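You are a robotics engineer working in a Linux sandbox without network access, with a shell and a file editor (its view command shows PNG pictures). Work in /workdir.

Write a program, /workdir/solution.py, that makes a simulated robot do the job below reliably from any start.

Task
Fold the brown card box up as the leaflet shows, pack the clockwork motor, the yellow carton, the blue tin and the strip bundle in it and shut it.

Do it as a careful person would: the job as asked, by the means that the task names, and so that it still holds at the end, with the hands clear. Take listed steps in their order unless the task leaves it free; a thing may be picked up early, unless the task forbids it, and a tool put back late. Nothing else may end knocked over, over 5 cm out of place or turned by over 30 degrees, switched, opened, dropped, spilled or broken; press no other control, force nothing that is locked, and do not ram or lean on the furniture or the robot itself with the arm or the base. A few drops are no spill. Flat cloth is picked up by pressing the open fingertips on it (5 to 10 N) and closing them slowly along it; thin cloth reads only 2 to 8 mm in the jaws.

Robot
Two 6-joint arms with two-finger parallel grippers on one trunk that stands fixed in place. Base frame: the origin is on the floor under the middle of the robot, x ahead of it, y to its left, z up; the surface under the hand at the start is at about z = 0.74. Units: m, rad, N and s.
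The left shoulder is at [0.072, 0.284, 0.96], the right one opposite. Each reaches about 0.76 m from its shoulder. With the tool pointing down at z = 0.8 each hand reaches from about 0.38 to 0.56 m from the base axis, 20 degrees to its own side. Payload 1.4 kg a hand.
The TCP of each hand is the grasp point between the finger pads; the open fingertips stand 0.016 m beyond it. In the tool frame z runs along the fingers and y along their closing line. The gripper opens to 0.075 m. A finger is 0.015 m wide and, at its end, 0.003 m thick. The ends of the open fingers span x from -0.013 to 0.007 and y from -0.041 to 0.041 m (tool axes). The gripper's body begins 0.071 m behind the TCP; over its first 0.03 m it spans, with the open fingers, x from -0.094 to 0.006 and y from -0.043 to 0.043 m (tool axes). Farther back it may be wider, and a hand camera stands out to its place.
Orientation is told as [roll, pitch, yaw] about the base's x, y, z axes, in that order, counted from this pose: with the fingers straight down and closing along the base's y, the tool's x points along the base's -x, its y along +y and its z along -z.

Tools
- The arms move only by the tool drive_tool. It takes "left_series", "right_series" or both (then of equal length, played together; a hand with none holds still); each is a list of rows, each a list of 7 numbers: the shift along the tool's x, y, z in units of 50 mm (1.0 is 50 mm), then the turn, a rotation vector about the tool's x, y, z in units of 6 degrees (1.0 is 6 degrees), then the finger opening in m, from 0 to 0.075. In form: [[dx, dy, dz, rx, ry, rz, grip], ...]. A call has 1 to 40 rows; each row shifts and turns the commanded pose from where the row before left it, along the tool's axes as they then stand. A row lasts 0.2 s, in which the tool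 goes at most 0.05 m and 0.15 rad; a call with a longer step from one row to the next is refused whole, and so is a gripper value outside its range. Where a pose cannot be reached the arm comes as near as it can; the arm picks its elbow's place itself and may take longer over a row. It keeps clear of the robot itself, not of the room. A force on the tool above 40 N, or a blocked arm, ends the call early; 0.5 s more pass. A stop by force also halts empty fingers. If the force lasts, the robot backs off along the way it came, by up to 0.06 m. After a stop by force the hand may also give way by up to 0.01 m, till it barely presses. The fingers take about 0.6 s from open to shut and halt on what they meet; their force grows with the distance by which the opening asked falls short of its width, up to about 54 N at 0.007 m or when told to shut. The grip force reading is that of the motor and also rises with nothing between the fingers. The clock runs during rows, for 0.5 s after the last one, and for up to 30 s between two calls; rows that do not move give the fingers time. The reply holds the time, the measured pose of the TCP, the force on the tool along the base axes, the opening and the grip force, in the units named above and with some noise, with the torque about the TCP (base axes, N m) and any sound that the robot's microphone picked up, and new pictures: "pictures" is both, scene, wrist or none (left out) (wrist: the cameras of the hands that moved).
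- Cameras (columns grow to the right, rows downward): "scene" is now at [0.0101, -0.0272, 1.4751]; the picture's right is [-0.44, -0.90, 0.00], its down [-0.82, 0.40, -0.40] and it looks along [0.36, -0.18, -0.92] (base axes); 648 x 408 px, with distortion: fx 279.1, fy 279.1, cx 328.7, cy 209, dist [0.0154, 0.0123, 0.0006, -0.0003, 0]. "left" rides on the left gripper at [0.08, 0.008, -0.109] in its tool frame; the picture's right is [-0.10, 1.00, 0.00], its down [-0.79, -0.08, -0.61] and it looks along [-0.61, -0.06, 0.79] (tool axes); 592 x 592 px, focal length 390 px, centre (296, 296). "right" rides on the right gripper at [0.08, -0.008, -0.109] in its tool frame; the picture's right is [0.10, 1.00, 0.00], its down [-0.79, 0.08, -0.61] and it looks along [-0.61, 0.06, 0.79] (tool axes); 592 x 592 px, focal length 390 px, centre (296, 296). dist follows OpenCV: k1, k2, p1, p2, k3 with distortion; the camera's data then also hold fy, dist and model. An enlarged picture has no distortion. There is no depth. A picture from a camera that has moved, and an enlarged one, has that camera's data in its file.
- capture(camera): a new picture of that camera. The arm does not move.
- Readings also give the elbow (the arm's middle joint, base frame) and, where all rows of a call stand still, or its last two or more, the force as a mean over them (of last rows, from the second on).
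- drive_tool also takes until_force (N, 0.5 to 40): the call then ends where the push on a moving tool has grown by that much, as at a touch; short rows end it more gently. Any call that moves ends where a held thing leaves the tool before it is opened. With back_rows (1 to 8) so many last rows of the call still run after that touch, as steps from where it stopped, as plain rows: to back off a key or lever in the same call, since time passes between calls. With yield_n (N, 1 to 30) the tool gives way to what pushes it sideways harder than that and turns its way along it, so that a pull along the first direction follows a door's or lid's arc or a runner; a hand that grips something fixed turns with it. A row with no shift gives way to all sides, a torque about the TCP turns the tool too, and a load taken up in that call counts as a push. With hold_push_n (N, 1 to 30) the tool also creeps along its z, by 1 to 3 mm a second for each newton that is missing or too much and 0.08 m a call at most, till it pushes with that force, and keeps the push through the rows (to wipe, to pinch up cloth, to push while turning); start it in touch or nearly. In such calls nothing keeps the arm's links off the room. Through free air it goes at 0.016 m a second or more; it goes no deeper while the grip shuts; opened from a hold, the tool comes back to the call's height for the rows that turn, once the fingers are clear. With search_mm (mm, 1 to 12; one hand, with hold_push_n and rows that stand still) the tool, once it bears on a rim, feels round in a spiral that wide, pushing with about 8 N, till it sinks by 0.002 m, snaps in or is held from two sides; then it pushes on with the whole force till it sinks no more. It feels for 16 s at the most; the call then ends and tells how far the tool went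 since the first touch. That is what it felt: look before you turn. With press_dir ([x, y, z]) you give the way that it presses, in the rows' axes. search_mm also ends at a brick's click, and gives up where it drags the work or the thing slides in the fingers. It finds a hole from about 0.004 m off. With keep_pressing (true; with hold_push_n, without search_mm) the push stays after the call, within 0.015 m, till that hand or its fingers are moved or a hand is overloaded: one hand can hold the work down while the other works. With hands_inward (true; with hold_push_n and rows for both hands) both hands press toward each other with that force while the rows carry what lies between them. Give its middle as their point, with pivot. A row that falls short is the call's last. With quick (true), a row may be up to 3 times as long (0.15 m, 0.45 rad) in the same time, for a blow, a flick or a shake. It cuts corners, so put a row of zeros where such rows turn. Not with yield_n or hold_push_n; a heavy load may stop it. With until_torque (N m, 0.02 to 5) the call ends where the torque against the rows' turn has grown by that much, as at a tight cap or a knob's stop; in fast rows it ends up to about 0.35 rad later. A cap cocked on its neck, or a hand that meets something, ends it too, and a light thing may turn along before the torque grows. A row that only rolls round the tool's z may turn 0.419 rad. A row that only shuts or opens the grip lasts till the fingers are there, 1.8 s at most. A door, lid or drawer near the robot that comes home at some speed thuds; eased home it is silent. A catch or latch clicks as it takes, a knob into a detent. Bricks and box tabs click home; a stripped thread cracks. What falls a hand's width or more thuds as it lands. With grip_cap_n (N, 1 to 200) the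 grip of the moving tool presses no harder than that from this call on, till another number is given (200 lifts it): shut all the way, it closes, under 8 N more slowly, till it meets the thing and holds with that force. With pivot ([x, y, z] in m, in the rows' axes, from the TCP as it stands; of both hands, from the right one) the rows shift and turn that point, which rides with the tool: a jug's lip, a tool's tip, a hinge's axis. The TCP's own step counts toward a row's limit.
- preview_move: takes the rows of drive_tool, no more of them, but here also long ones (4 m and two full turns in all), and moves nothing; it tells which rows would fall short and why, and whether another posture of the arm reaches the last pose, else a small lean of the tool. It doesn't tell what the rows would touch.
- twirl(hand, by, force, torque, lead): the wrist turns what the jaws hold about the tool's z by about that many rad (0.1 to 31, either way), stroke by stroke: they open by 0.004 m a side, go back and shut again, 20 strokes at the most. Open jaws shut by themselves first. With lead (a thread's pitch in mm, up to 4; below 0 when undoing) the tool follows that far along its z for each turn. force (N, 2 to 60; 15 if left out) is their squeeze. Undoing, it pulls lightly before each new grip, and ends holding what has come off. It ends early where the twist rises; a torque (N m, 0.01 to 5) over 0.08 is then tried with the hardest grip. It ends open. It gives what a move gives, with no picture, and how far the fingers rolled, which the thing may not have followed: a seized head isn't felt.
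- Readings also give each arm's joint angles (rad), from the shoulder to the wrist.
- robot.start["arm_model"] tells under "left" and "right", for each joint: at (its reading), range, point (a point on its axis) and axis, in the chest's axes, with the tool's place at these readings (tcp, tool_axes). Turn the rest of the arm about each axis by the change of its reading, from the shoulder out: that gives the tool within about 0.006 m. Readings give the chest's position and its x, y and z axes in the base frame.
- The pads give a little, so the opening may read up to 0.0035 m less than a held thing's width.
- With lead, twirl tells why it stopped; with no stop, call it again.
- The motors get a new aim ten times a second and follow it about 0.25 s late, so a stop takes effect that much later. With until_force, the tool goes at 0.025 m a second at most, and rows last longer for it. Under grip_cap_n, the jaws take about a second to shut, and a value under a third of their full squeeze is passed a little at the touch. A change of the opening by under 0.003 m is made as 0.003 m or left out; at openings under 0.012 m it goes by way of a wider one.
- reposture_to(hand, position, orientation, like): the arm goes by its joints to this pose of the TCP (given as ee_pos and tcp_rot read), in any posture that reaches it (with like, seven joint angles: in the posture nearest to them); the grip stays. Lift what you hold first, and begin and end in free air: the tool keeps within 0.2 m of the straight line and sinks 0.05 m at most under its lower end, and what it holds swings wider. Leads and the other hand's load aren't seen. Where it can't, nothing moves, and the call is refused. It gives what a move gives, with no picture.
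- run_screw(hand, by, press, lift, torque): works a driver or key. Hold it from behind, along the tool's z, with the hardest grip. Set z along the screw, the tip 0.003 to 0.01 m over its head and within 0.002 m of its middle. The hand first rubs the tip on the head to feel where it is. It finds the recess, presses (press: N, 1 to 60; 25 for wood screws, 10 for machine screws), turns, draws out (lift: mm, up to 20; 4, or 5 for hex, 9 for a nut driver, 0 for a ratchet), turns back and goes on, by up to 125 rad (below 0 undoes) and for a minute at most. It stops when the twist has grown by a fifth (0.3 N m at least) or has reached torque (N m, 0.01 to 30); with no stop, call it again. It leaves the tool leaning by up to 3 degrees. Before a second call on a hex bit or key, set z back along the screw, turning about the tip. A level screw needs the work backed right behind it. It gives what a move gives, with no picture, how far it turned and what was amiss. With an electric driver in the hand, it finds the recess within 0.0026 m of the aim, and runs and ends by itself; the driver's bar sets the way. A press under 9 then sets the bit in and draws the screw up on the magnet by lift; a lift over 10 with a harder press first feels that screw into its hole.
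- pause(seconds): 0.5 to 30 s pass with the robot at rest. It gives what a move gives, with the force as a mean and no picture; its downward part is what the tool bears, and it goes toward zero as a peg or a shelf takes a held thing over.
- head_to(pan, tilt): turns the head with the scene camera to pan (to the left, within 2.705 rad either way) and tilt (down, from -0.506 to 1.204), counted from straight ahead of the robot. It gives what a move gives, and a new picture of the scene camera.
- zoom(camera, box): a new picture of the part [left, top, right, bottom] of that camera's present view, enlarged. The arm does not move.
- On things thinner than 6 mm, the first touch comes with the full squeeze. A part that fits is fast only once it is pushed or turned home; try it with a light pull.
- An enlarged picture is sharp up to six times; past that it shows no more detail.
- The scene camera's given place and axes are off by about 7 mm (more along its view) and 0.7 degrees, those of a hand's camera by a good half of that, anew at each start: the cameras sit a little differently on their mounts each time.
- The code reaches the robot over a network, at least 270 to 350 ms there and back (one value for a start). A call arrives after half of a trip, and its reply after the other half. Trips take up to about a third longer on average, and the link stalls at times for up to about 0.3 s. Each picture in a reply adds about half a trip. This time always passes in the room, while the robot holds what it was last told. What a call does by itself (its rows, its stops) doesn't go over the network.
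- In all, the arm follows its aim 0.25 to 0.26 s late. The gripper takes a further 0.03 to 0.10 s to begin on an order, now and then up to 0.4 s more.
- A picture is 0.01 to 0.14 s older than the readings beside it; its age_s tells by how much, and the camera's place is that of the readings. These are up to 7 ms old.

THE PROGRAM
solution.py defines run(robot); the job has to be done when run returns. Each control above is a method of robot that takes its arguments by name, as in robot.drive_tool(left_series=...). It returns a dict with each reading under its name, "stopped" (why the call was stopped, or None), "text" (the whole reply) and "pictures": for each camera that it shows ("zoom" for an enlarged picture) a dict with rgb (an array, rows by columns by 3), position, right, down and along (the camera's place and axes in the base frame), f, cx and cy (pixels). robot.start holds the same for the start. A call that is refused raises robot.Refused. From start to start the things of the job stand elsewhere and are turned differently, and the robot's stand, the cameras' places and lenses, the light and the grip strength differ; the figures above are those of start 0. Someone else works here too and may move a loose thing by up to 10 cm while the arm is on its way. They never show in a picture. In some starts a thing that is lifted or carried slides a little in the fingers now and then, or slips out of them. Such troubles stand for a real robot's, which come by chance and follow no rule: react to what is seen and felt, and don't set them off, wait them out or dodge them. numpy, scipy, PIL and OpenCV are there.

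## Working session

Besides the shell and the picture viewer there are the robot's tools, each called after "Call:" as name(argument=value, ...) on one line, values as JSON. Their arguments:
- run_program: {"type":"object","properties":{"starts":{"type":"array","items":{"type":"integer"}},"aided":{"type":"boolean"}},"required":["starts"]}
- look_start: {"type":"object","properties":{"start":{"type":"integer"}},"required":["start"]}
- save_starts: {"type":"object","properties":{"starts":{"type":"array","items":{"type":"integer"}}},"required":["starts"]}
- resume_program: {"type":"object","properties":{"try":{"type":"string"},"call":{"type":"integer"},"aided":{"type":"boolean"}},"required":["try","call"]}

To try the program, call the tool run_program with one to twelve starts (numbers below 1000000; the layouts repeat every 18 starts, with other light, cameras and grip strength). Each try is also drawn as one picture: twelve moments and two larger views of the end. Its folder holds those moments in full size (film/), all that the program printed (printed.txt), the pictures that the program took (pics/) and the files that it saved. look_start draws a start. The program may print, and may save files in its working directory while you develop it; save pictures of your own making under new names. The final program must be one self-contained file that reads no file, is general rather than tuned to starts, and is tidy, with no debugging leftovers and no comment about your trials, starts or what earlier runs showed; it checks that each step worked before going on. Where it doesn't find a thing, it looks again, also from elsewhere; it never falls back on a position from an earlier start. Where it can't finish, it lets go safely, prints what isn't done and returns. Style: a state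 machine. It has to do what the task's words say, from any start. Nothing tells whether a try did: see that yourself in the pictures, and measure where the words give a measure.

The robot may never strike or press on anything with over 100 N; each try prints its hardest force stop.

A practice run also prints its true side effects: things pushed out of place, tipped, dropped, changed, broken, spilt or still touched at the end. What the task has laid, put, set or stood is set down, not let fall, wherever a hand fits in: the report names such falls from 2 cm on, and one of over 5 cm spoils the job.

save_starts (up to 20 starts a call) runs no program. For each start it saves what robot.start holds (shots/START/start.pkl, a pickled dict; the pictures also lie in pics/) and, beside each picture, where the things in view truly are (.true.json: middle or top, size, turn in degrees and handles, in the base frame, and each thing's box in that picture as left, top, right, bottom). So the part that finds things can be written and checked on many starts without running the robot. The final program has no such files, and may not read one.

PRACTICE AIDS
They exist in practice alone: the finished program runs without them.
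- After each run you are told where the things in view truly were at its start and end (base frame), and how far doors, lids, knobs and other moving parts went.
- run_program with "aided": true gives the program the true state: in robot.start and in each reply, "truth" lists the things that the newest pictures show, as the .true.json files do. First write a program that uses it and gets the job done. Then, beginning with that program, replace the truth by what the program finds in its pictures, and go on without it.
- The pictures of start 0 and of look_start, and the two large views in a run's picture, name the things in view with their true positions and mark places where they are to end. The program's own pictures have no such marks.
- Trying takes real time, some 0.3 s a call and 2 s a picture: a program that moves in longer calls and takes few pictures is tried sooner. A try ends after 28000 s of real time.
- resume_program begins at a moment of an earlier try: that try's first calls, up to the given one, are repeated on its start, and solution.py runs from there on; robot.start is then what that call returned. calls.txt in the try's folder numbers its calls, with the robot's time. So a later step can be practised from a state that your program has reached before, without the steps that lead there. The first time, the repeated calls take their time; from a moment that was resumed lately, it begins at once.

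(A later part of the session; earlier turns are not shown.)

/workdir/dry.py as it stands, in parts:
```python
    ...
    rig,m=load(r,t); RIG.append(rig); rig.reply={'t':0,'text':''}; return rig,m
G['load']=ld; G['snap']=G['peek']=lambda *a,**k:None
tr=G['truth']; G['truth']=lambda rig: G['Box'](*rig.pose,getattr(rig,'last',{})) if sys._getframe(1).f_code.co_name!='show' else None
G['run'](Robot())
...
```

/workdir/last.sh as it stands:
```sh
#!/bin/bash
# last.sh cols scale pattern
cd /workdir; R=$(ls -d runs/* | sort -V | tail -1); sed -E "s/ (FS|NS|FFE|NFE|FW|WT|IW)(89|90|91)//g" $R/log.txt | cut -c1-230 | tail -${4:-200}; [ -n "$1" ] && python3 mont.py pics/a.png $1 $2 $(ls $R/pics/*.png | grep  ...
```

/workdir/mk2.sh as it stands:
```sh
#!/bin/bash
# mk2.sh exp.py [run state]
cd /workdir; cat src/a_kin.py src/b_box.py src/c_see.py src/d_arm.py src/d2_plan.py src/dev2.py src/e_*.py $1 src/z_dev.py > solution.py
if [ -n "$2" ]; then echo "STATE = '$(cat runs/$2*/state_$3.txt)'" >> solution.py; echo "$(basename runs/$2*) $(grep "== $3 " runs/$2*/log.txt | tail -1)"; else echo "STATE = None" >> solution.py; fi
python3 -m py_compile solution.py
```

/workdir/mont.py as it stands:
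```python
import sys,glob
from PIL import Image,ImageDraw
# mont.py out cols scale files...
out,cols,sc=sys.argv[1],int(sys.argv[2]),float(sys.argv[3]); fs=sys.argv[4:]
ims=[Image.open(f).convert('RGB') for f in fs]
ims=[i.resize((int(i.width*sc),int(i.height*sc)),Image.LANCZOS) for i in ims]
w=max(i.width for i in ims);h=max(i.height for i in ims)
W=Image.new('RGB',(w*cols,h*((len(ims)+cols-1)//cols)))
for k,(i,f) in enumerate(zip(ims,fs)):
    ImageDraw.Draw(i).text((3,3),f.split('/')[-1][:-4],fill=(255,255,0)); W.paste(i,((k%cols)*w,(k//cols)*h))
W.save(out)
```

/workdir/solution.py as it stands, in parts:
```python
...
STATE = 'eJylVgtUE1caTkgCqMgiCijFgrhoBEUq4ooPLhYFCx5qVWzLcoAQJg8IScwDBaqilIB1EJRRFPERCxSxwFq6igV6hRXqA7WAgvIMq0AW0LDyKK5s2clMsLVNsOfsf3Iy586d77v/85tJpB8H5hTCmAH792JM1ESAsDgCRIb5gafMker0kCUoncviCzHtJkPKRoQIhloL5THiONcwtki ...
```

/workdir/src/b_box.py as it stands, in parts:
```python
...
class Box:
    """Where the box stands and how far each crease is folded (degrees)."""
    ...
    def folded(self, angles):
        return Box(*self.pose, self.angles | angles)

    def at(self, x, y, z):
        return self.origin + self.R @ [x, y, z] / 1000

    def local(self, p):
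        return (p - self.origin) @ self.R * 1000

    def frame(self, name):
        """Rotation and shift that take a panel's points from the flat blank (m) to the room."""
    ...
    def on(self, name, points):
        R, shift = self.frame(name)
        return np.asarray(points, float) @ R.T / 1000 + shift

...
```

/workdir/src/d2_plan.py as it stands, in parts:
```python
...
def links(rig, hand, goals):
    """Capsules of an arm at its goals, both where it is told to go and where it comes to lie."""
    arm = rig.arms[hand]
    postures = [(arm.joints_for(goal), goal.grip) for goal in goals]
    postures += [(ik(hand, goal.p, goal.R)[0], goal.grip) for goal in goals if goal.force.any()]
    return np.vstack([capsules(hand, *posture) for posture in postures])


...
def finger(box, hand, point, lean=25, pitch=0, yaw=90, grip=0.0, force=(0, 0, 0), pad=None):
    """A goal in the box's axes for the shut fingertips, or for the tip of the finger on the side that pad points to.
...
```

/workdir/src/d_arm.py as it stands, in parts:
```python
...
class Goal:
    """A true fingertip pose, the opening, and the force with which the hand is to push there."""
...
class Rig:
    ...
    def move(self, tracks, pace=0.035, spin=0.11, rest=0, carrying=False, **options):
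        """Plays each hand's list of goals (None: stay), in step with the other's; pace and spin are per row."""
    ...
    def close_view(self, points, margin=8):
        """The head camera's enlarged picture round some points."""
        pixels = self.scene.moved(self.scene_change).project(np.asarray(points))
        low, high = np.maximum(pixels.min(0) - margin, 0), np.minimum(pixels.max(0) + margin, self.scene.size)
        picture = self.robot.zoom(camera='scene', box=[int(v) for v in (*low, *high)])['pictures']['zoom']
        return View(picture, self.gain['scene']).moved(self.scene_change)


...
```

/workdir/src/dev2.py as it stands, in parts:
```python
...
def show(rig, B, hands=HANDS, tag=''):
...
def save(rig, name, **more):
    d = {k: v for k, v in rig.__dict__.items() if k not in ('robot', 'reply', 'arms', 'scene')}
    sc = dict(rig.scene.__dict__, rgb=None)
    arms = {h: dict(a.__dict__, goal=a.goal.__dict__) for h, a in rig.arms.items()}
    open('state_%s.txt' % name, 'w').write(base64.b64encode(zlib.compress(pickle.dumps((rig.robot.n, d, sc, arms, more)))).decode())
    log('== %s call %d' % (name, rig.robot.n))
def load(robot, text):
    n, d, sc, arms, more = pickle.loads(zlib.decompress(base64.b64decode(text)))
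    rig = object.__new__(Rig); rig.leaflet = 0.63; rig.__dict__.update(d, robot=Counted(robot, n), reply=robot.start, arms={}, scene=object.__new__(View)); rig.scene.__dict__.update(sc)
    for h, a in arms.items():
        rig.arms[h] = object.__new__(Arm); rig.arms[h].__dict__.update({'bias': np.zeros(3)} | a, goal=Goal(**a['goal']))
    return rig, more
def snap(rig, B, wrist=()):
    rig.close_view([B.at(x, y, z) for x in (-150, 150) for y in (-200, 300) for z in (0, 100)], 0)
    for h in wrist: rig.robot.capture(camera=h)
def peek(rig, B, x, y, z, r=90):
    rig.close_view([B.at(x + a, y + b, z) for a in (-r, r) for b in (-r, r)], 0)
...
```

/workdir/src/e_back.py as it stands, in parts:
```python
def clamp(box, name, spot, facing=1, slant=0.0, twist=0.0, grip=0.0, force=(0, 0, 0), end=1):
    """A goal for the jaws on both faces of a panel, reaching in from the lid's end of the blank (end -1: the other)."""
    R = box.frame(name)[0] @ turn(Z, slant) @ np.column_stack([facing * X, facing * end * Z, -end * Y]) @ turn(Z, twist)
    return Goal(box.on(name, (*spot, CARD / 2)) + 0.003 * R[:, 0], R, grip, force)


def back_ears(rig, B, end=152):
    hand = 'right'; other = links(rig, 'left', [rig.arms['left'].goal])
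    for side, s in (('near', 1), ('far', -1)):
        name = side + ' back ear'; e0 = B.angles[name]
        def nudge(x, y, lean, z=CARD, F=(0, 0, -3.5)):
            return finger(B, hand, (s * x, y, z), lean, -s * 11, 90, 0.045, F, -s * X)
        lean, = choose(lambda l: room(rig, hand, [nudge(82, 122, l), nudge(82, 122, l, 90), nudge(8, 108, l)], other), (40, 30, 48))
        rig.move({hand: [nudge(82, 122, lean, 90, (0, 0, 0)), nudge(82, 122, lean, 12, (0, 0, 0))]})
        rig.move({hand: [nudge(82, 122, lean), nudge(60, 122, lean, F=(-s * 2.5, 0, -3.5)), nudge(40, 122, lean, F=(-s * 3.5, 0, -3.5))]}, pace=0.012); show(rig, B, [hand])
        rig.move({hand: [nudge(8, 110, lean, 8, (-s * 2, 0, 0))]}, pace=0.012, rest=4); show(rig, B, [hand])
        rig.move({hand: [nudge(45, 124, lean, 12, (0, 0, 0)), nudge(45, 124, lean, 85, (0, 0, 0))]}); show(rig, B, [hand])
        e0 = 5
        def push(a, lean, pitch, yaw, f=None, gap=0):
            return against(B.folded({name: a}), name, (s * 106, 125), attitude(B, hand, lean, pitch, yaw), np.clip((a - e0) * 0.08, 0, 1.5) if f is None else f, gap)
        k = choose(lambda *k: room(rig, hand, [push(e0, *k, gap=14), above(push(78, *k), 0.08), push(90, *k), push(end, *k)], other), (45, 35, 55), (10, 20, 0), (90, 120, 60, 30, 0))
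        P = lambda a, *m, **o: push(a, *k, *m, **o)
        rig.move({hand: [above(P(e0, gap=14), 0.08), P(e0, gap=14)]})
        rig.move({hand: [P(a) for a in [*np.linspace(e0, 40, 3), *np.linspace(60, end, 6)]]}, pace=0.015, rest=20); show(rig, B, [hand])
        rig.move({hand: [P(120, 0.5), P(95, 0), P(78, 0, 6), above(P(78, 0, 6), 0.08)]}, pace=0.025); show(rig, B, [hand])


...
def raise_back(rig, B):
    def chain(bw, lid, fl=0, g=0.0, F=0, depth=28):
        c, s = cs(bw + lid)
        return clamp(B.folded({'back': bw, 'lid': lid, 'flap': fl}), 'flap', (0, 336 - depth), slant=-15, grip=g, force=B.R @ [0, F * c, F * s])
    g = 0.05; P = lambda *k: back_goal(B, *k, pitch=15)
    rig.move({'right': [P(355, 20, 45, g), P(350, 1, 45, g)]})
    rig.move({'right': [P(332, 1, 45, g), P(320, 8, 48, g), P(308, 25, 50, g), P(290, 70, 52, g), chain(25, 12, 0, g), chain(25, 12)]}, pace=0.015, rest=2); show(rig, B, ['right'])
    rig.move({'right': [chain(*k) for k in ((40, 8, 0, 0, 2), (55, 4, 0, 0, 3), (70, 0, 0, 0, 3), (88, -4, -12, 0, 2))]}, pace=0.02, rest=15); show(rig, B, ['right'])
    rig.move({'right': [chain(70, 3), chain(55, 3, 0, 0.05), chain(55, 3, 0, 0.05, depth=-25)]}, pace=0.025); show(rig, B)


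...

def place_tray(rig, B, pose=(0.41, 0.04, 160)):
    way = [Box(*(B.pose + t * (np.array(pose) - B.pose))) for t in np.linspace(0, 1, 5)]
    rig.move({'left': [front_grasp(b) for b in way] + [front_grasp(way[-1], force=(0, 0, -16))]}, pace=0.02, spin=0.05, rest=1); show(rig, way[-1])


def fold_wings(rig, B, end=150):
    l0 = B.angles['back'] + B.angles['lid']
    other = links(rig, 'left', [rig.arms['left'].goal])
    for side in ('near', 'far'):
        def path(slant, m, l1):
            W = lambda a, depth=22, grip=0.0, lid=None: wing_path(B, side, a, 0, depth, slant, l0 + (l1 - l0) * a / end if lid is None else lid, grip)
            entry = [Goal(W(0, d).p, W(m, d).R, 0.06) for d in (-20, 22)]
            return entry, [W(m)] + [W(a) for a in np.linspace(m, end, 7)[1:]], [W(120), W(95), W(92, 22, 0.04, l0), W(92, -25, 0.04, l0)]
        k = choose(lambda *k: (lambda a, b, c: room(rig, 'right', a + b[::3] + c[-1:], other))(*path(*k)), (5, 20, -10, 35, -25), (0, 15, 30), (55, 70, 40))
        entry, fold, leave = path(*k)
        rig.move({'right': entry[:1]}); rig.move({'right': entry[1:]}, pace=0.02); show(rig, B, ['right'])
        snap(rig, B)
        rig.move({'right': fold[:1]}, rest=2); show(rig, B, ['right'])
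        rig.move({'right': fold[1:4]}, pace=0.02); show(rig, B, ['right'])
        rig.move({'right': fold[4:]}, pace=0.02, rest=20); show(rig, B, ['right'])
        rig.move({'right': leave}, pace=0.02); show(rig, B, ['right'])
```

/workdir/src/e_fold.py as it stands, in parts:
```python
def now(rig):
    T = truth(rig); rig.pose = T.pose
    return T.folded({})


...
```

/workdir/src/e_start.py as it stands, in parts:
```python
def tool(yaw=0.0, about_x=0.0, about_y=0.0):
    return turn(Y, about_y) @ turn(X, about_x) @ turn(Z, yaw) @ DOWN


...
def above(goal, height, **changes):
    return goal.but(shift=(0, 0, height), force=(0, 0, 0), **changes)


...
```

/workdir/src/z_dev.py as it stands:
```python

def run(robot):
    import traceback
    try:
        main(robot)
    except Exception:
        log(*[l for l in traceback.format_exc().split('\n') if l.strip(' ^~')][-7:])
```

```bash
cd /workdir; cat > e2.py <<'E'
def away(rig, B):
    rig.move({'right': [Goal([0.3, -0.5, 0.98], tool(), 0.05)]}); snap(rig, B); show(rig, B)
def main(robot):
    rig, more = load(robot, STATE); snap(rig, Box(*rig.pose))
    for step in (away, place_tray, fold_wings, away):
        step(rig, now(rig)); snap(rig, now(rig)); save(rig, step.__name__)
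E
sed -i "s/G\['truth'\]=lambda rig: G\['Box'\](\*rig.pose,getattr(rig,'last',{}))/G['truth']=lambda rig: G['Box'](*getattr(rig,'want',rig.pose),getattr(rig,'last',{})|eval(os.environ.get('ANG','{}')))/" dry.py
sed -i "s/^    rig.move({'left': \[front_grasp(b) for b in way\]/    rig.want = pose\n&/" src/e_back.py
./mk2.sh e2.py 054 raise_back && ANG="{'lid':9}" python3 dry.py
```

```text
054_start5 == raise_back call 160
   choose [35, 30, 55] -12 40 -> 0 r[112 231 81]e[0 -1 0]F[0 0 0]o60.0
   !! body right 17 20 -0.006 -> 0 r[112 231 81]e[0 -1 0]F[0 0 0]o60.0
   !! body right 1 3 -0.01 -> 0 r[112 231 81]e[0 -1 0]F[0 0 0]o60.0
   !! body right 0 1 -0.0 -> 0 r[108 218 103]e[-0 1 -0]F[0 -0 0]
   choose [5, 0, 55] 20 9 -> 0 r[-110 230 80]e[1 0 0]F[-0 -0 -0]o60.0
dry done 23
```

```bash
cd /workdir && python3 - <<'E'
s=open('src/e_back.py').read()
s=s.replace("""    rig.move({'right': [chain(70, 3), chain(55, 3, 0, 0.05), chain(55, 3, 0, 0.05, depth=-25)]}, pace=0.025); show(rig, B)
""","""    rig.move({'right': [chain(*k) for k in ((65, 20), (45, 45), (25, 65))]}, pace=0.02, rest=15); show(rig, B, ['right'])
    rig.move({'right': [chain(32, 45), chain(32, 32, 0, 0.05), chain(32, 32, 0, 0.05, depth=-25)]}, pace=0.025); show(rig, B)
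""")
open('src/e_back.py','w').write(s)
E
sed -i 's/for step in (away, place_tray/for step in (raise_back, away, place_tray/' e2.py
./mk2.sh e2.py 054 start_back && ANG="{'lid':30,'back':32}" python3 dry.py
```

```text
054_start5 == start_back call 155
   choose [5, 0, 55] 20 9 -> 0 r[111 181 131]e[-0 -0 0]F[0 0 0]o60.0
   choose [5, 0, 55] 20 9 -> 0 r[-111 182 131]e[0 0 0]F[-0 -0 -0]o60.
dry done 25
```

Call:
resume_program(try="054_start5", call=155, aided=true)

```text
start 5: the program ran to its end; ended at 450 s after 30 calls; force stops 0; side effects: spares box front is still touched; spares box inner is still touched; picture: runs/055_start5/film.png
truly, at the start (base frame, m): brown card box middle [0.406, -0.016, 0.741], turned -170.0 degrees; brown card box inside top [0.406, -0.018, 0.743], turned -170.0 degrees; yellow carton middle [0.293, 0.322, 0.751], turned 83.0 degrees; blue tin middle [0.36, 0.245, 0.751], turned 101.0 degrees; strip bundle middle [0.418, -0.434, 0.748], turned 124.0 degrees; brown card box right back ear middle [0.307, -0.143, 0.741], turned to 0.0 degrees (shut 90.0, open 0.0); brown card box right front ear middle [0.27, 0.069, 0.741], turned to -0.0 degrees (shut 90.0, open 0.0); brown card box right lid wing middle [0.336, -0.248, 0.741], turned to 0.0 degrees (shut 90.0, open 0.0); brown card box right side middle [0.288, -0.037, 0.741], turned to 0.0 degrees (shut 90.0, open 0.0); brown card box back wall middle [0.425, -0.124, 0.741], turned to -0.0 degrees (shut 90.0, open 0.0); brown card box wall top middle [0.382, 0.122, 0.741], turned to -0.0 degrees (shut 90.0, open 0.0); brown card box inner wall middle [0.377, 0.152, 0.741], turned to -0.0 degrees (shut 90.0, open 0.0); brown card box front wall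 middle [0.387, 0.091, 0.741], turned to -0.0 degrees (shut 90.0, open 0.0); brown card box lid middle [0.442, -0.226, 0.741], turned to 0.0 degrees (shut 90.0, open 0.0); brown card box lid flap middle [0.459, -0.324, 0.741], turned to 0.0 degrees (shut 90.0, open 0.0); brown card box left back ear middle [0.542, -0.102, 0.741], turned to 0.0 degrees (shut 90.0, open 0.0)
truly, at the end (base frame, m): brown card box middle [0.415, 0.033, 0.742], turned 163.0 degrees; clockwork motor middle [0.646, -0.328, 0.751], turned 173.0 degrees; brown card box inside top [0.415, 0.031, 0.743], turned 163.0 degrees; yellow carton middle [0.293, 0.322, 0.751], turned 83.0 degrees; blue tin middle [0.36, 0.245, 0.751], turned 101.0 degrees; strip bundle middle [0.418, -0.434, 0.748], turned 124.0 degrees; brown card box front wall middle [0.439, 0.111, 0.769], turned to 89.6 degrees (shut 90.0, open 0.0); brown card box inner wall middle [0.437, 0.105, 0.769], turned to 89.7 degrees (shut 90.0, open 0.0); brown card box wall top middle [0.438, 0.108, 0.796], turned to 90.8 degrees (shut 90.0, open 0.0); brown card box right side middle [0.327, 0.059, 0.769], turned to 89.3 degrees (shut 90.0, open 0.0); brown card box left side middle [0.503, 0.006, 0.769], turned to 89.3 degrees (shut 90.0, open 0.0); brown card box right back ear middle [0.333, -0.023, 0.77], turned to 91.6 degrees (shut 90.0, open 0.0); brown card box left back ear middle [0.453, -0.059, 0.77], turned to 92.0 degrees (shut 90.0, open 0.0); brown card box back wall middle [0.383, -0.072, 0.745], turned to 6.8 degrees (shut 90.0, open 0.0); brown card box lid middle [0.357, -0.16, 0.788], turned to 24.2 degrees (shut 90.0, open 0.0); brown card box right lid wing middle [0.252, -0.132, 0.79], turned to 0.9 degrees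 (shut 90.0, open 0.0)
truly, parts that move: brown card box right back ear turns from 90 (shut) to 0 (open) degrees: 0 at the start, -22.9 to 159 on the way, 91.6 at the end; brown card box right front ear turns from 90 (shut) to 0 (open) degrees: -0 at the start, -0 to -0 on the way, -0 at the end; brown card box right lid wing turns from 90 (shut) to 0 (open) degrees: 0 at the start, 0 to 10.3 on the way, 0.9 at the end; brown card box right side turns from 90 (shut) to 0 (open) degrees: 0 at the start, 0 to 89.3 on the way, 89.3 at the end; brown card box back wall turns from 90 (shut) to 0 (open) degrees: -0 at the start, -0 to 28 on the way, 6.8 at the end; brown card box wall top turns from 90 (shut) to 0 (open) degrees: -0 at the start, -0 to 90.8 on the way, 90.8 at the end; brown card box inner wall turns from 90 (shut) to 0 (open) degrees: -0 at the start, -0 to 90.9 on the way, 89.7 at the end; brown card box front wall turns from 90 (shut) to 0 (open) degrees: -0 at the start, -0 to 90.3 on the way, 89.6 at the end
```

```bash
cd /workdir && ./last.sh; ls $(ls -d runs/* | sort -V | tail -1)/pics | grep zoom.png | tr '\n' ' '
```

```text
376 r[1 271 123]e[-2 3 -4]F[0 -0 1]o2.1 | 0 0 0 FBE92 NBE92 LID22
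382 r[4 116 226]e[1 11 1]F[-0 -2 1]o2.1 | -0 1 -1/1 FBE92 NBE92 LID22 FL-14
387 r[3 134 202]e[-0 2 7]F[-1 -0 -2]o2.1 | 0 1 -0 FBE92 NBE92 LID58 FL2
390 l[13 -73 26]e[-1 4 5]F[0 -0 -18]o8.7 r[2 226 229]e[-1 -0 -3]F[0 0 1]o50.4 | 0 1 -0 FBE92 NBE92 LID28
== raise_back call 162
393 l[13 -74 26]e[-1 4 5]F[0 -0 -18]o8.7 r[132 487 240]e[-4 0 -0]F[0 0 -0]o50.4 | -0 -0 0 FBE92 NBE92 BW28 LID28
== away call 165
398 l[9 -74 25]e[-4 5 4]F[0 -0 -17]o8.7 r[-85 544 240]e[-4 -1 -0]F[0 0 -0]o50.4 | -1 4 -1 FBE92 NBE92 BW28 LID27
== place_tray call 167
   choose [-25, 30, 70] 15 26
406 r[109 195 120]e[-2 0 1]F[0 -2 -2]o59.4 | 0 0 -0 FBE92 NBE92 BW28 LID34
408 r[108 180 130]e[-1 2 -1]F[-0 -1 -1] | 0 0 -0 FBE92 NBE92 BW28 LID32
411 r[96 157 142]e[9 4 -3]F[-2 -1 -1] | 0 0 -0 FBE92 NBE92 BW28 LID38
419 r[95 166 135]e[29 17 -13]F[-6 -4 -4] | -9 -3 4 FBE92 NBE92 BW28 LID55 NWG10 FL-24
422 r[86 203 168]e[-0 1 -4]F[1 2 2]o40.5 | -10 -3 5 FBE92 NBE92 BW28 LID27 FL-10
   choose [5, 0, 55] 20 9
428 r[-114 210 123]e[-3 14 3]F[0 -5 -4]o61.5 | -10 -3 5 FBE92 NBE92 BW28 LID42 FL-10
431 r[-112 213 127]e[-1 18 6]F[-0 -7 -6] | -10 -4 5 FBE92 NBE92 BW28 LID54 FL-10
434 r[-95 178 131]e[-1 1 -2]F[0 0 1] | -10 -4 5 FBE92 NBE92 BW28 LID24 FL-10
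441 r[-68 187 125]e[-2 1 -2]F[1 0 1] | -10 -3 4 FBE92 NBE92 BW28 LID24 FL-10
445 r[-88 205 168]e[-2 2 -4]F[0 0 2]o39.9 | -10 -3 4 FBE92 NBE92 BW28 LID24 FL-10
== fold_wings call 182
449 l[12 -75 25]e[-7 5 4]F[1 -0 -16]o9.0 r[-42 547 240]e[-2 -0 0]F[0 0 -0]o48.9 | 0 -0 -0 FBE92 NBE92 BW7 LID24 FL-10
== away call 185
207_zoom.png 208_zoom.png 215_zoom.png 217_zoom.png 218_zoom.png 220_zoom.png 223_zoom.png 231_zoom.png 237_zoom.png 239_zoom.png 240_zoom.png 
```

```bash
cd /workdir && python3 mont.py pics/a.png 3 0.75 runs/055*/pics/2{18,23,31}_zoom.png
```

```text
(no output)
```

View /workdir/pics/a.png

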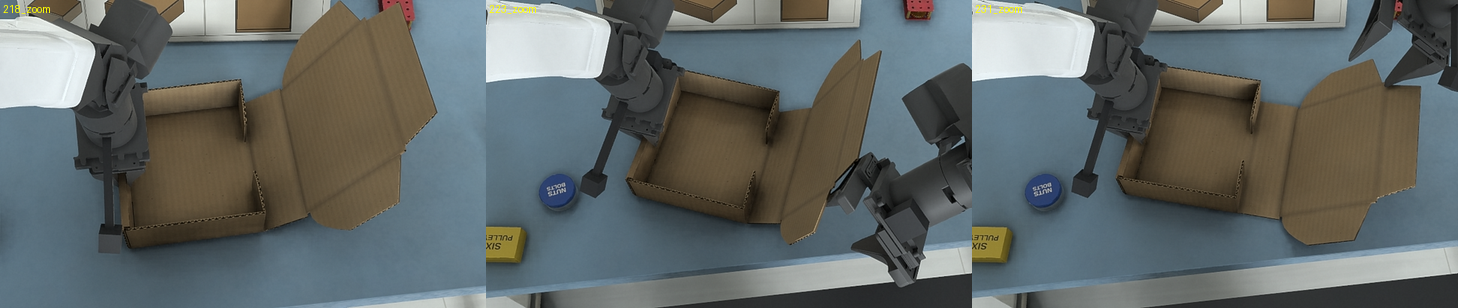

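```bash
cd /workdir; python3 - <<'E'
s=open('src/dev2.py').read()
s=s.replace("def peek(","def snapb(rig, B):\n    rig.close_view([B.at(x, y, z) for x in (-120, 120) for y in (20, 300) for z in (0, 100)], 0)\ndef peek(")
open('src/dev2.py','w').write(s)
s=open('src/e_back.py').read()
s=s.replace("(5, 20, -10, 35, -25), (0, 15, 30)","(8, 20, 35), (0, 15, 30)")
s=s.replace("""    l0 = B.angles['back'] + B.angles['lid']
    other = links(rig, 'left', [rig.arms['left'].goal])
    for side in ('near', 'far'):
""","""    other = links(rig, 'left', [rig.arms['left'].goal])
    for side in ('near', 'far'):
        snapb(rig, B); B = now(rig); show(rig, B)
        l0 = B.angles['back'] + B.angles['lid']
""")
s=s.replace("        snap(rig, B)\n","        snapb(rig, B)\n").replace("depth=22, grip=0.0, lid=None","depth=19, grip=0.0, lid=None").replace("for d in (-20, 22)","for d in (-20, 19)").replace("W(92, 22,","W(92, 19,")
s=s.replace("pose=(0.41, 0.04, 160)","pose=(0.435, 0.04, 160)")
open('src/e_back.py','w').write(s)
s=open('dry.py').read()
s=s.replace("G['snap']=G['peek']","G['snap']=G['snapb']=G['peek']")
open('dry.py','w').write(s)
E
cat > e2.py <<'E'
def away(rig, B):
    rig.move({'right': [Goal([0.3, -0.5, 0.98], tool(), 0.05)]}); snapb(rig, B); show(rig, B)
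def main(robot):
    rig, more = load(robot, STATE); snapb(rig, Box(*rig.pose))
    for step in (away, place_tray, fold_wings, away):
        step(rig, now(rig)); snapb(rig, now(rig)); now(rig); save(rig, step.__name__)
E
./mk2.sh e2.py 055 raise_back && ANG="{'lid':27,'back':28}" python3 dry.py
```

```text
055_start5 == raise_back call 162
   choose [8, 30, 55] 19 11 -> 0 r[111 197 123]e[-0 -0 0]F[0 0 0]o60.0
   choose [8, 0, 55] 20 7 -> 0 r[-111 197 123]e[0 0 0]F[-0 -0 -0]o60.
dry done 22
```

Call:
resume_program(try="055_start5", call=162, aided=true)

```text
start 5: the program ran to its end; ended at 451 s after 26 calls; force stops 0; side effects: spares box front is still touched; spares box inner is still touched; picture: runs/056_start5/film.png
truly, at the start (base frame, m): brown card box middle [0.406, -0.016, 0.741], turned -170.0 degrees; brown card box inside top [0.406, -0.018, 0.743], turned -170.0 degrees; yellow carton middle [0.293, 0.322, 0.751], turned 83.0 degrees; blue tin middle [0.36, 0.245, 0.751], turned 101.0 degrees; strip bundle middle [0.418, -0.434, 0.748], turned 124.0 degrees; brown card box right back ear middle [0.307, -0.143, 0.741], turned to 0.0 degrees (shut 90.0, open 0.0); brown card box right front ear middle [0.27, 0.069, 0.741], turned to -0.0 degrees (shut 90.0, open 0.0); brown card box right lid wing middle [0.336, -0.248, 0.741], turned to 0.0 degrees (shut 90.0, open 0.0); brown card box right side middle [0.288, -0.037, 0.741], turned to 0.0 degrees (shut 90.0, open 0.0); brown card box back wall middle [0.425, -0.124, 0.741], turned to -0.0 degrees (shut 90.0, open 0.0); brown card box wall top middle [0.382, 0.122, 0.741], turned to -0.0 degrees (shut 90.0, open 0.0); brown card box inner wall middle [0.377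, 0.152, 0.741], turned to -0.0 degrees (shut 90.0, open 0.0); brown card box front wall middle [0.387, 0.091, 0.741], turned to -0.0 degrees (shut 90.0, open 0.0); brown card box lid middle [0.442, -0.226, 0.741], turned to 0.0 degrees (shut 90.0, open 0.0); brown card box lid flap middle [0.459, -0.324, 0.741], turned to 0.0 degrees (shut 90.0, open 0.0); brown card box left back ear middle [0.542, -0.102, 0.741], turned to 0.0 degrees (shut 90.0, open 0.0)
truly, at the end (base frame, m): brown card box middle [0.429, 0.035, 0.741], turned 159.0 degrees; clockwork motor middle [0.646, -0.328, 0.751], turned 173.0 degrees; brown card box inside top [0.428, 0.033, 0.743], turned 159.0 degrees; yellow carton middle [0.293, 0.322, 0.751], turned 83.0 degrees; blue tin middle [0.36, 0.245, 0.751], turned 101.0 degrees; strip bundle middle [0.418, -0.434, 0.748], turned 124.0 degrees; brown card box inner wall middle [0.455, 0.105, 0.769], turned to 90.0 degrees (shut 90.0, open 0.0); brown card box front wall middle [0.458, 0.111, 0.769], turned to 89.6 degrees (shut 90.0, open 0.0); brown card box wall top middle [0.457, 0.108, 0.796], turned to 90.5 degrees (shut 90.0, open 0.0); brown card box right front ear middle [0.398, 0.13, 0.769], turned to 89.6 degrees (shut 90.0, open 0.0); brown card box right side middle [0.343, 0.067, 0.769], turned to 89.3 degrees (shut 90.0, open 0.0); brown card box left side middle [0.515, 0.002, 0.769], turned to 89.3 degrees (shut 90.0, open 0.0); brown card box right back ear middle [0.343, -0.016, 0.769], turned to 91.7 degrees (shut 90.0, open 0.0); brown card box left back ear middle [0.46, -0.06, 0.769], turned to 92.0 degrees (shut 90.0, open 0.0); brown card box back wall middle [0.391, -0.065, 0.753], turned to 25.2 degrees (shut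 90.0, open 0.0); brown card box right lid wing middle [0.287, -0.089, 0.84], turned to 84.9 degrees (shut 90.0, open 0.0)
truly, parts that move: brown card box right back ear turns from 90 (shut) to 0 (open) degrees: 0 at the start, 0 to 91.7 on the way, 91.7 at the end; brown card box right front ear turns from 90 (shut) to 0 (open) degrees: -0 at the start, -0 to 89.8 on the way, 89.6 at the end; brown card box right lid wing turns from 90 (shut) to 0 (open) degrees: 0 at the start, 0 to 147.4 on the way, 84.9 at the end; brown card box right side turns from 90 (shut) to 0 (open) degrees: 0 at the start, 0 to 89.3 on the way, 89.3 at the end; brown card box back wall turns from 90 (shut) to 0 (open) degrees: -0 at the start, -0 to 28 on the way, 25.2 at the end; brown card box wall top turns from 90 (shut) to 0 (open) degrees: -0 at the start, -0 to 90.6 on the way, 90.5 at the end; brown card box inner wall turns from 90 (shut) to 0 (open) degrees: -0 at the start, -0 to 90.7 on the way, 90 at the end; brown card box front wall turns from 90 (shut) to 0 (open) degrees: -0 at the start, -0 to 90.3 on the way, 89.6 at the end
```

```bash
cd /workdir && ./last.sh; ls $(ls -d runs/* | sort -V | tail -1)/pics | grep zoom.png | tr '\n' ' '
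```

```text
393 l[13 -74 26]e[-1 4 4]F[0 -0 -17]o8.7 r[132 486 240]e[-5 -1 -0]F[0 0 -0]o50.4 | -0 -0 0 FBE92 NBE92 BW28 LID28
== away call 166
399 l[12 -75 25]e[-1 4 4]F[0 -0 -17]o8.7 r[-62 553 240]e[-4 -1 -0]F[0 0 -0]o50.4 | 2 3 -1 FBE92 NBE92 BW28 LID27
== place_tray call 168
399 l[11 -77 25]e[-1 4 4]F[0 -0 -17]o8.7 r[-74 548 240]e[-4 -1 -0]F[0 0 -0]o50.4 | 0 0 0 FBE92 NBE92 BW28 LID27
   choose [8, 30, 55] 19 11
406 r[108 198 124]e[-3 1 1]F[0 0 0]o59.4 | -0 -0 0 FBE92 NBE92 BW28 LID27
409 r[108 188 128]e[0 1 -2]F[0 1 2]o2.1 | -1 -0 -0 FBE92 NBE92 BW28 LID30 NWG29
412 r[87 177 136]e[-0 -1 -1]F[0 1 1]o2.1 | -1 -0 -0 FBE92 NBE92 BW28 LID30 NWG88
420 r[64 186 130]e[-2 -1 0]F[0 -0 0]o2.1 | -1 -0 -0 FBE92 NBE92 BW28 LID29 NWG147 FL-14
423 r[85 203 170]e[-2 -0 -2]F[0 1 2]o40.2 | -1 -0 0 FBE92 NBE92 BW28 LID27 NWG85
423 l[12 -77 25]e[-2 4 4]F[0 -0 -17]o8.7 r[87 203 170]e[-2 -0 -2]F[0 1 2]o40.2 | 0 0 0 FBE92 NBE92 BW28 LID27 NWG85
   choose [8, 0, 55] 20 7
429 r[-113 197 124]e[-2 -0 1]F[0 -0 -1]o60.0 | 0 0 0 FBE92 NBE92 BW28 LID24 NWG85
432 r[-113 198 122]e[-2 0 -1]F[0 -0 -0]o2.1 | 0 0 0 FBE92 NBE92 BW28 LID27 NWG85
435 r[-94 178 135]e[-1 -1 -1]F[-0 0 0]o2.1 | 0 0 0 FBE92 NBE92 BW28 LID29 FWG73 NWG85
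442 r[-66 189 128]e[0 1 -2]F[-0 0 1]o2.1 | 0 0 0 FBE92 NBE92 BW28 LID30 FWG147 NWG85 FL-14
446 r[-87 202 169]e[-1 -1 -4]F[0 0 2]o40.2 | -0 -0 0 FBE92 NBE92 BW28 LID28 FWG85 NWG85
== fold_wings call 185
450 l[12 -77 25]e[-2 4 4]F[0 -0 -17]o8.7 r[-67 550 238]e[-2 -1 -2]F[0 -0 1]o49.2 | 0 0 -0 FBE92 NBE92 BW25 LID28 FWG85 NWG85
== away call 188
217_zoom.png 218_zoom.png 220_zoom.png 221_zoom.png 223_zoom.png 224_zoom.png 227_zoom.png 233_zoom.png 236_zoom.png 242_zoom.png 244_zoom.png 245_zoom.png 
```

```bash
cd /workdir; cat >> src/e_back.py <<'E'


def fold_flap(rig, B):
    b0, l0, f0 = (B.angles[k] for k in ('back', 'lid', 'flap'))
    def chain(bw, lid, fl, g=0.0, depth=18):
        return clamp(B.folded({'back': bw, 'lid': lid, 'flap': fl}), 'flap', (20, 336 - depth), slant=-15, grip=g)
    def push(fl, lean, g, f):
        F = B.folded({'back': 0, 'lid': 0, 'flap': fl}); n = F.frame('flap')[0][:, 2]
        p = B.local(F.on('flap', (20, 319, 0)))
        return finger(B, 'right', p, lean, 15, 0, g, n @ B.R * f, Y)
    rig.move({'right': [chain(b0, l0, f0, 0.06, -25)]})
    rig.move({'right': [chain(b0, l0, f0, 0.06), chain(b0, l0, f0)]}, pace=0.02, rest=2); show(rig, B, ['right'])
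    rig.move({'right': [chain(*k) for k in ((20, 20, 30), (14, 12, 65), (8, 5, 100), (2, 0, 140))]}, pace=0.02, rest=2); show(rig, B, ['right']); snapb(rig, B)
    for k in ((140, -35, 0.016, 5), (142, -20, 0.024, 7), (150, 0, 0.035, 8), (165, 15, 0.035, 9)):
        rig.move({'right': [push(*k)]}, pace=0.015); show(rig, B, ['right'])
    rig.move({'right': [push(178, 15, 0.035, 13)]}, pace=0.015, rest=20); show(rig, B, ['right'])
    rig.move({'right': [push(150, 15, 0.035, 3), push(120, 15, 0.045, 0), above(push(110, 15, 0.05, 0), 0.15)]}, pace=0.02); show(rig, B, ['right'])
E
sed -i 's/for step in (away, place_tray, fold_wings, away)/for step in (fold_flap, away)/' e2.py
./mk2.sh e2.py 056 away && python3 dry.py
```

```text
056_start5 == away call 188
   !! body right 2 3 -0.005 -> 0 r[15 241 11]e[-2 -2 1]F[-0 0 -13]o35.0
dry done 13
```

Call:
resume_program(try="056_start5", call=188, aided=true)

```text
start 5: the program ran to its end; ended at 471 s after 10 calls; force stops 0; side effects: spares box front is still touched; spares box inner is still touched; spares box flap is still touched; picture: runs/057_start5/film.png
truly, at the start (base frame, m): brown card box middle [0.406, -0.016, 0.741], turned -170.0 degrees; brown card box inside top [0.406, -0.018, 0.743], turned -170.0 degrees; yellow carton middle [0.293, 0.322, 0.751], turned 83.0 degrees; blue tin middle [0.36, 0.245, 0.751], turned 101.0 degrees; strip bundle middle [0.418, -0.434, 0.748], turned 124.0 degrees; brown card box right back ear middle [0.307, -0.143, 0.741], turned to 0.0 degrees (shut 90.0, open 0.0); brown card box right front ear middle [0.27, 0.069, 0.741], turned to -0.0 degrees (shut 90.0, open 0.0); brown card box right lid wing middle [0.336, -0.248, 0.741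], turned to 0.0 degrees (shut 90.0, open 0.0); brown card box right side middle [0.288, -0.037, 0.741], turned to 0.0 degrees (shut 90.0, open 0.0); brown card box back wall middle [0.425, -0.124, 0.741], turned to -0.0 degrees (shut 90.0, open 0.0); brown card box wall top middle [0.382, 0.122, 0.741], turned to -0.0 degrees (shut 90.0, open 0.0); brown card box inner wall middle [0.377, 0.152, 0.741], turned to -0.0 degrees (shut 90.0, open 0.0); brown card box front wall middle [0.387, 0.091, 0.741], turned to -0.0 degrees (shut 90.0, open 0.0); brown card box lid middle [0.442, -0.226, 0.741], turned to 0.0 degrees (shut 90.0, open 0.0); brown card box lid flap middle [0.459, -0.324, 0.741], turned to 0.0 degrees (shut 90.0, open 0.0); brown card box left back ear middle [0.542, -0.102, 0.741], turned to 0.0 degrees (shut 90.0, open 0.0)
truly, at the end (base frame, m): brown card box middle [0.429, 0.035, 0.741], turned 160.0 degrees; clockwork motor middle [0.646, -0.328, 0.751], turned 173.0 degrees; brown card box inside top [0.429, 0.033, 0.743], turned 160.0 degrees; yellow carton middle [0.293, 0.322, 0.751], turned 83.0 degrees; blue tin middle [0.36, 0.245, 0.751], turned 101.0 degrees; brown card box inner wall middle [0.456, 0.105, 0.769], turned to 90.0 degrees (shut 90.0, open 0.0); brown card box front wall middle [0.458, 0.111, 0.769], turned to 89.6 degrees (shut 90.0, open 0.0); brown card box wall top middle [0.457, 0.108, 0.796], turned to 90.6 degrees (shut 90.0, open 0.0); brown card box lid flap middle [0.336, -0.215, 0.745], turned to 172.0 degrees (shut 90.0, open 0.0); brown card box right front ear middle [0.398, 0.13, 0.769], turned to 89.6 degrees (shut 90.0, open 0.0); brown card box lid middle [0.355, -0.165, 0.741], turned to -0.0 degrees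 (shut 90.0, open 0.0); brown card box right lid wing middle [0.27, -0.137, 0.763], turned to 84.9 degrees (shut 90.0, open 0.0); brown card box right side middle [0.343, 0.067, 0.769], turned to 89.3 degrees (shut 90.0, open 0.0); brown card box left lid wing middle [0.437, -0.2, 0.763], turned to 84.9 degrees (shut 90.0, open 0.0); brown card box left side middle [0.515, 0.002, 0.769], turned to 89.3 degrees (shut 90.0, open 0.0); brown card box back wall middle [0.391, -0.068, 0.741], turned to -0.0 degrees (shut 90.0, open 0.0)
truly, parts that move: brown card box right back ear turns from 90 (shut) to 0 (open) degrees: 0 at the start, 0 to 91.7 on the way, 91.7 at the end; brown card box right front ear turns from 90 (shut) to 0 (open) degrees: -0 at the start, -0 to 89.6 on the way, 89.6 at the end; brown card box right lid wing turns from 90 (shut) to 0 (open) degrees: 0 at the start, 0 to 147.4 on the way, 84.9 at the end; brown card box right side turns from 90 (shut) to 0 (open) degrees: 0 at the start, 0 to 89.3 on the way, 89.3 at the end; brown card box back wall turns from 90 (shut) to 0 (open) degrees: -0 at the start, -0 to 28 on the way, -0 at the end; brown card box wall top turns from 90 (shut) to 0 (open) degrees: -0 at the start, -0 to 90.6 on the way, 90.6 at the end; brown card box inner wall turns from 90 (shut) to 0 (open) degrees: -0 at the start, -0 to 90.1 on the way, 90 at the end; brown card box front wall turns from 90 (shut) to 0 (open) degrees: -0 at the start, -0 to 89.7 on the way, 89.6 at the end
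```

```bash
cd /workdir && ./last.sh; ls $(ls -d runs/* | sort -V | tail -1)/pics | grep zoom.png | tr '\n' ' '
```

```text
458 r[22 242 170]e[-1 1 1]F[-0 -1 -1]o2.1 | 0 -0 -0 FBE92 NBE92 BW25 LID26 FWG85 NWG85
462 r[20 265 27]e[-3 -3 2]F[0 1 -1]o2.1 | -0 -0 0 FBE92 NBE92 BW25 LID3 FWG85 NWG85 FL138
464 r[20 258 13]e[6 -3 -5]F[-1 -3 -2]o16.2 | -0 -0 0 FBE92 NBE92 BW25 FWG85 NWG85 FL150
466 r[17 244 10]e[3 -12 -8]F[-1 -3 -2]o24.0 | -0 -0 0 FBE92 NBE92 BW25 FWG85 NWG85 FL165
467 r[16 235 15]e[0 -13 -4]F[0 -2 -2]o35.4 | -0 -0 0 FBE92 NBE92 BW25 FWG85 NWG85 FL165
469 r[15 236 15]e[-1 -9 -1]F[0 1 -3]o35.1 | -0 -0 0 FBE92 NBE92 BW25 FWG85 NWG85 FL172
   !! body right 2 3 -0.009
CUT out of reach ["right hand out of reach, approached as far as the arm can: row 3 (row 3: the arm would meet the robot's body; short by 0.006 m and 0.017 rad)"]
  File "solution.py", line 1160, in main     step(rig, now(rig)); snapb(rig, now(rig)); now(rig); save(rig, step.__name__)   File "solution.py", line 963, in fold_flap     rig.move({'right': [push(178, 15, 0.035, 13)]}, pace=0.015
247_zoom.png 248_zoom.png 253_zoom.png 
```

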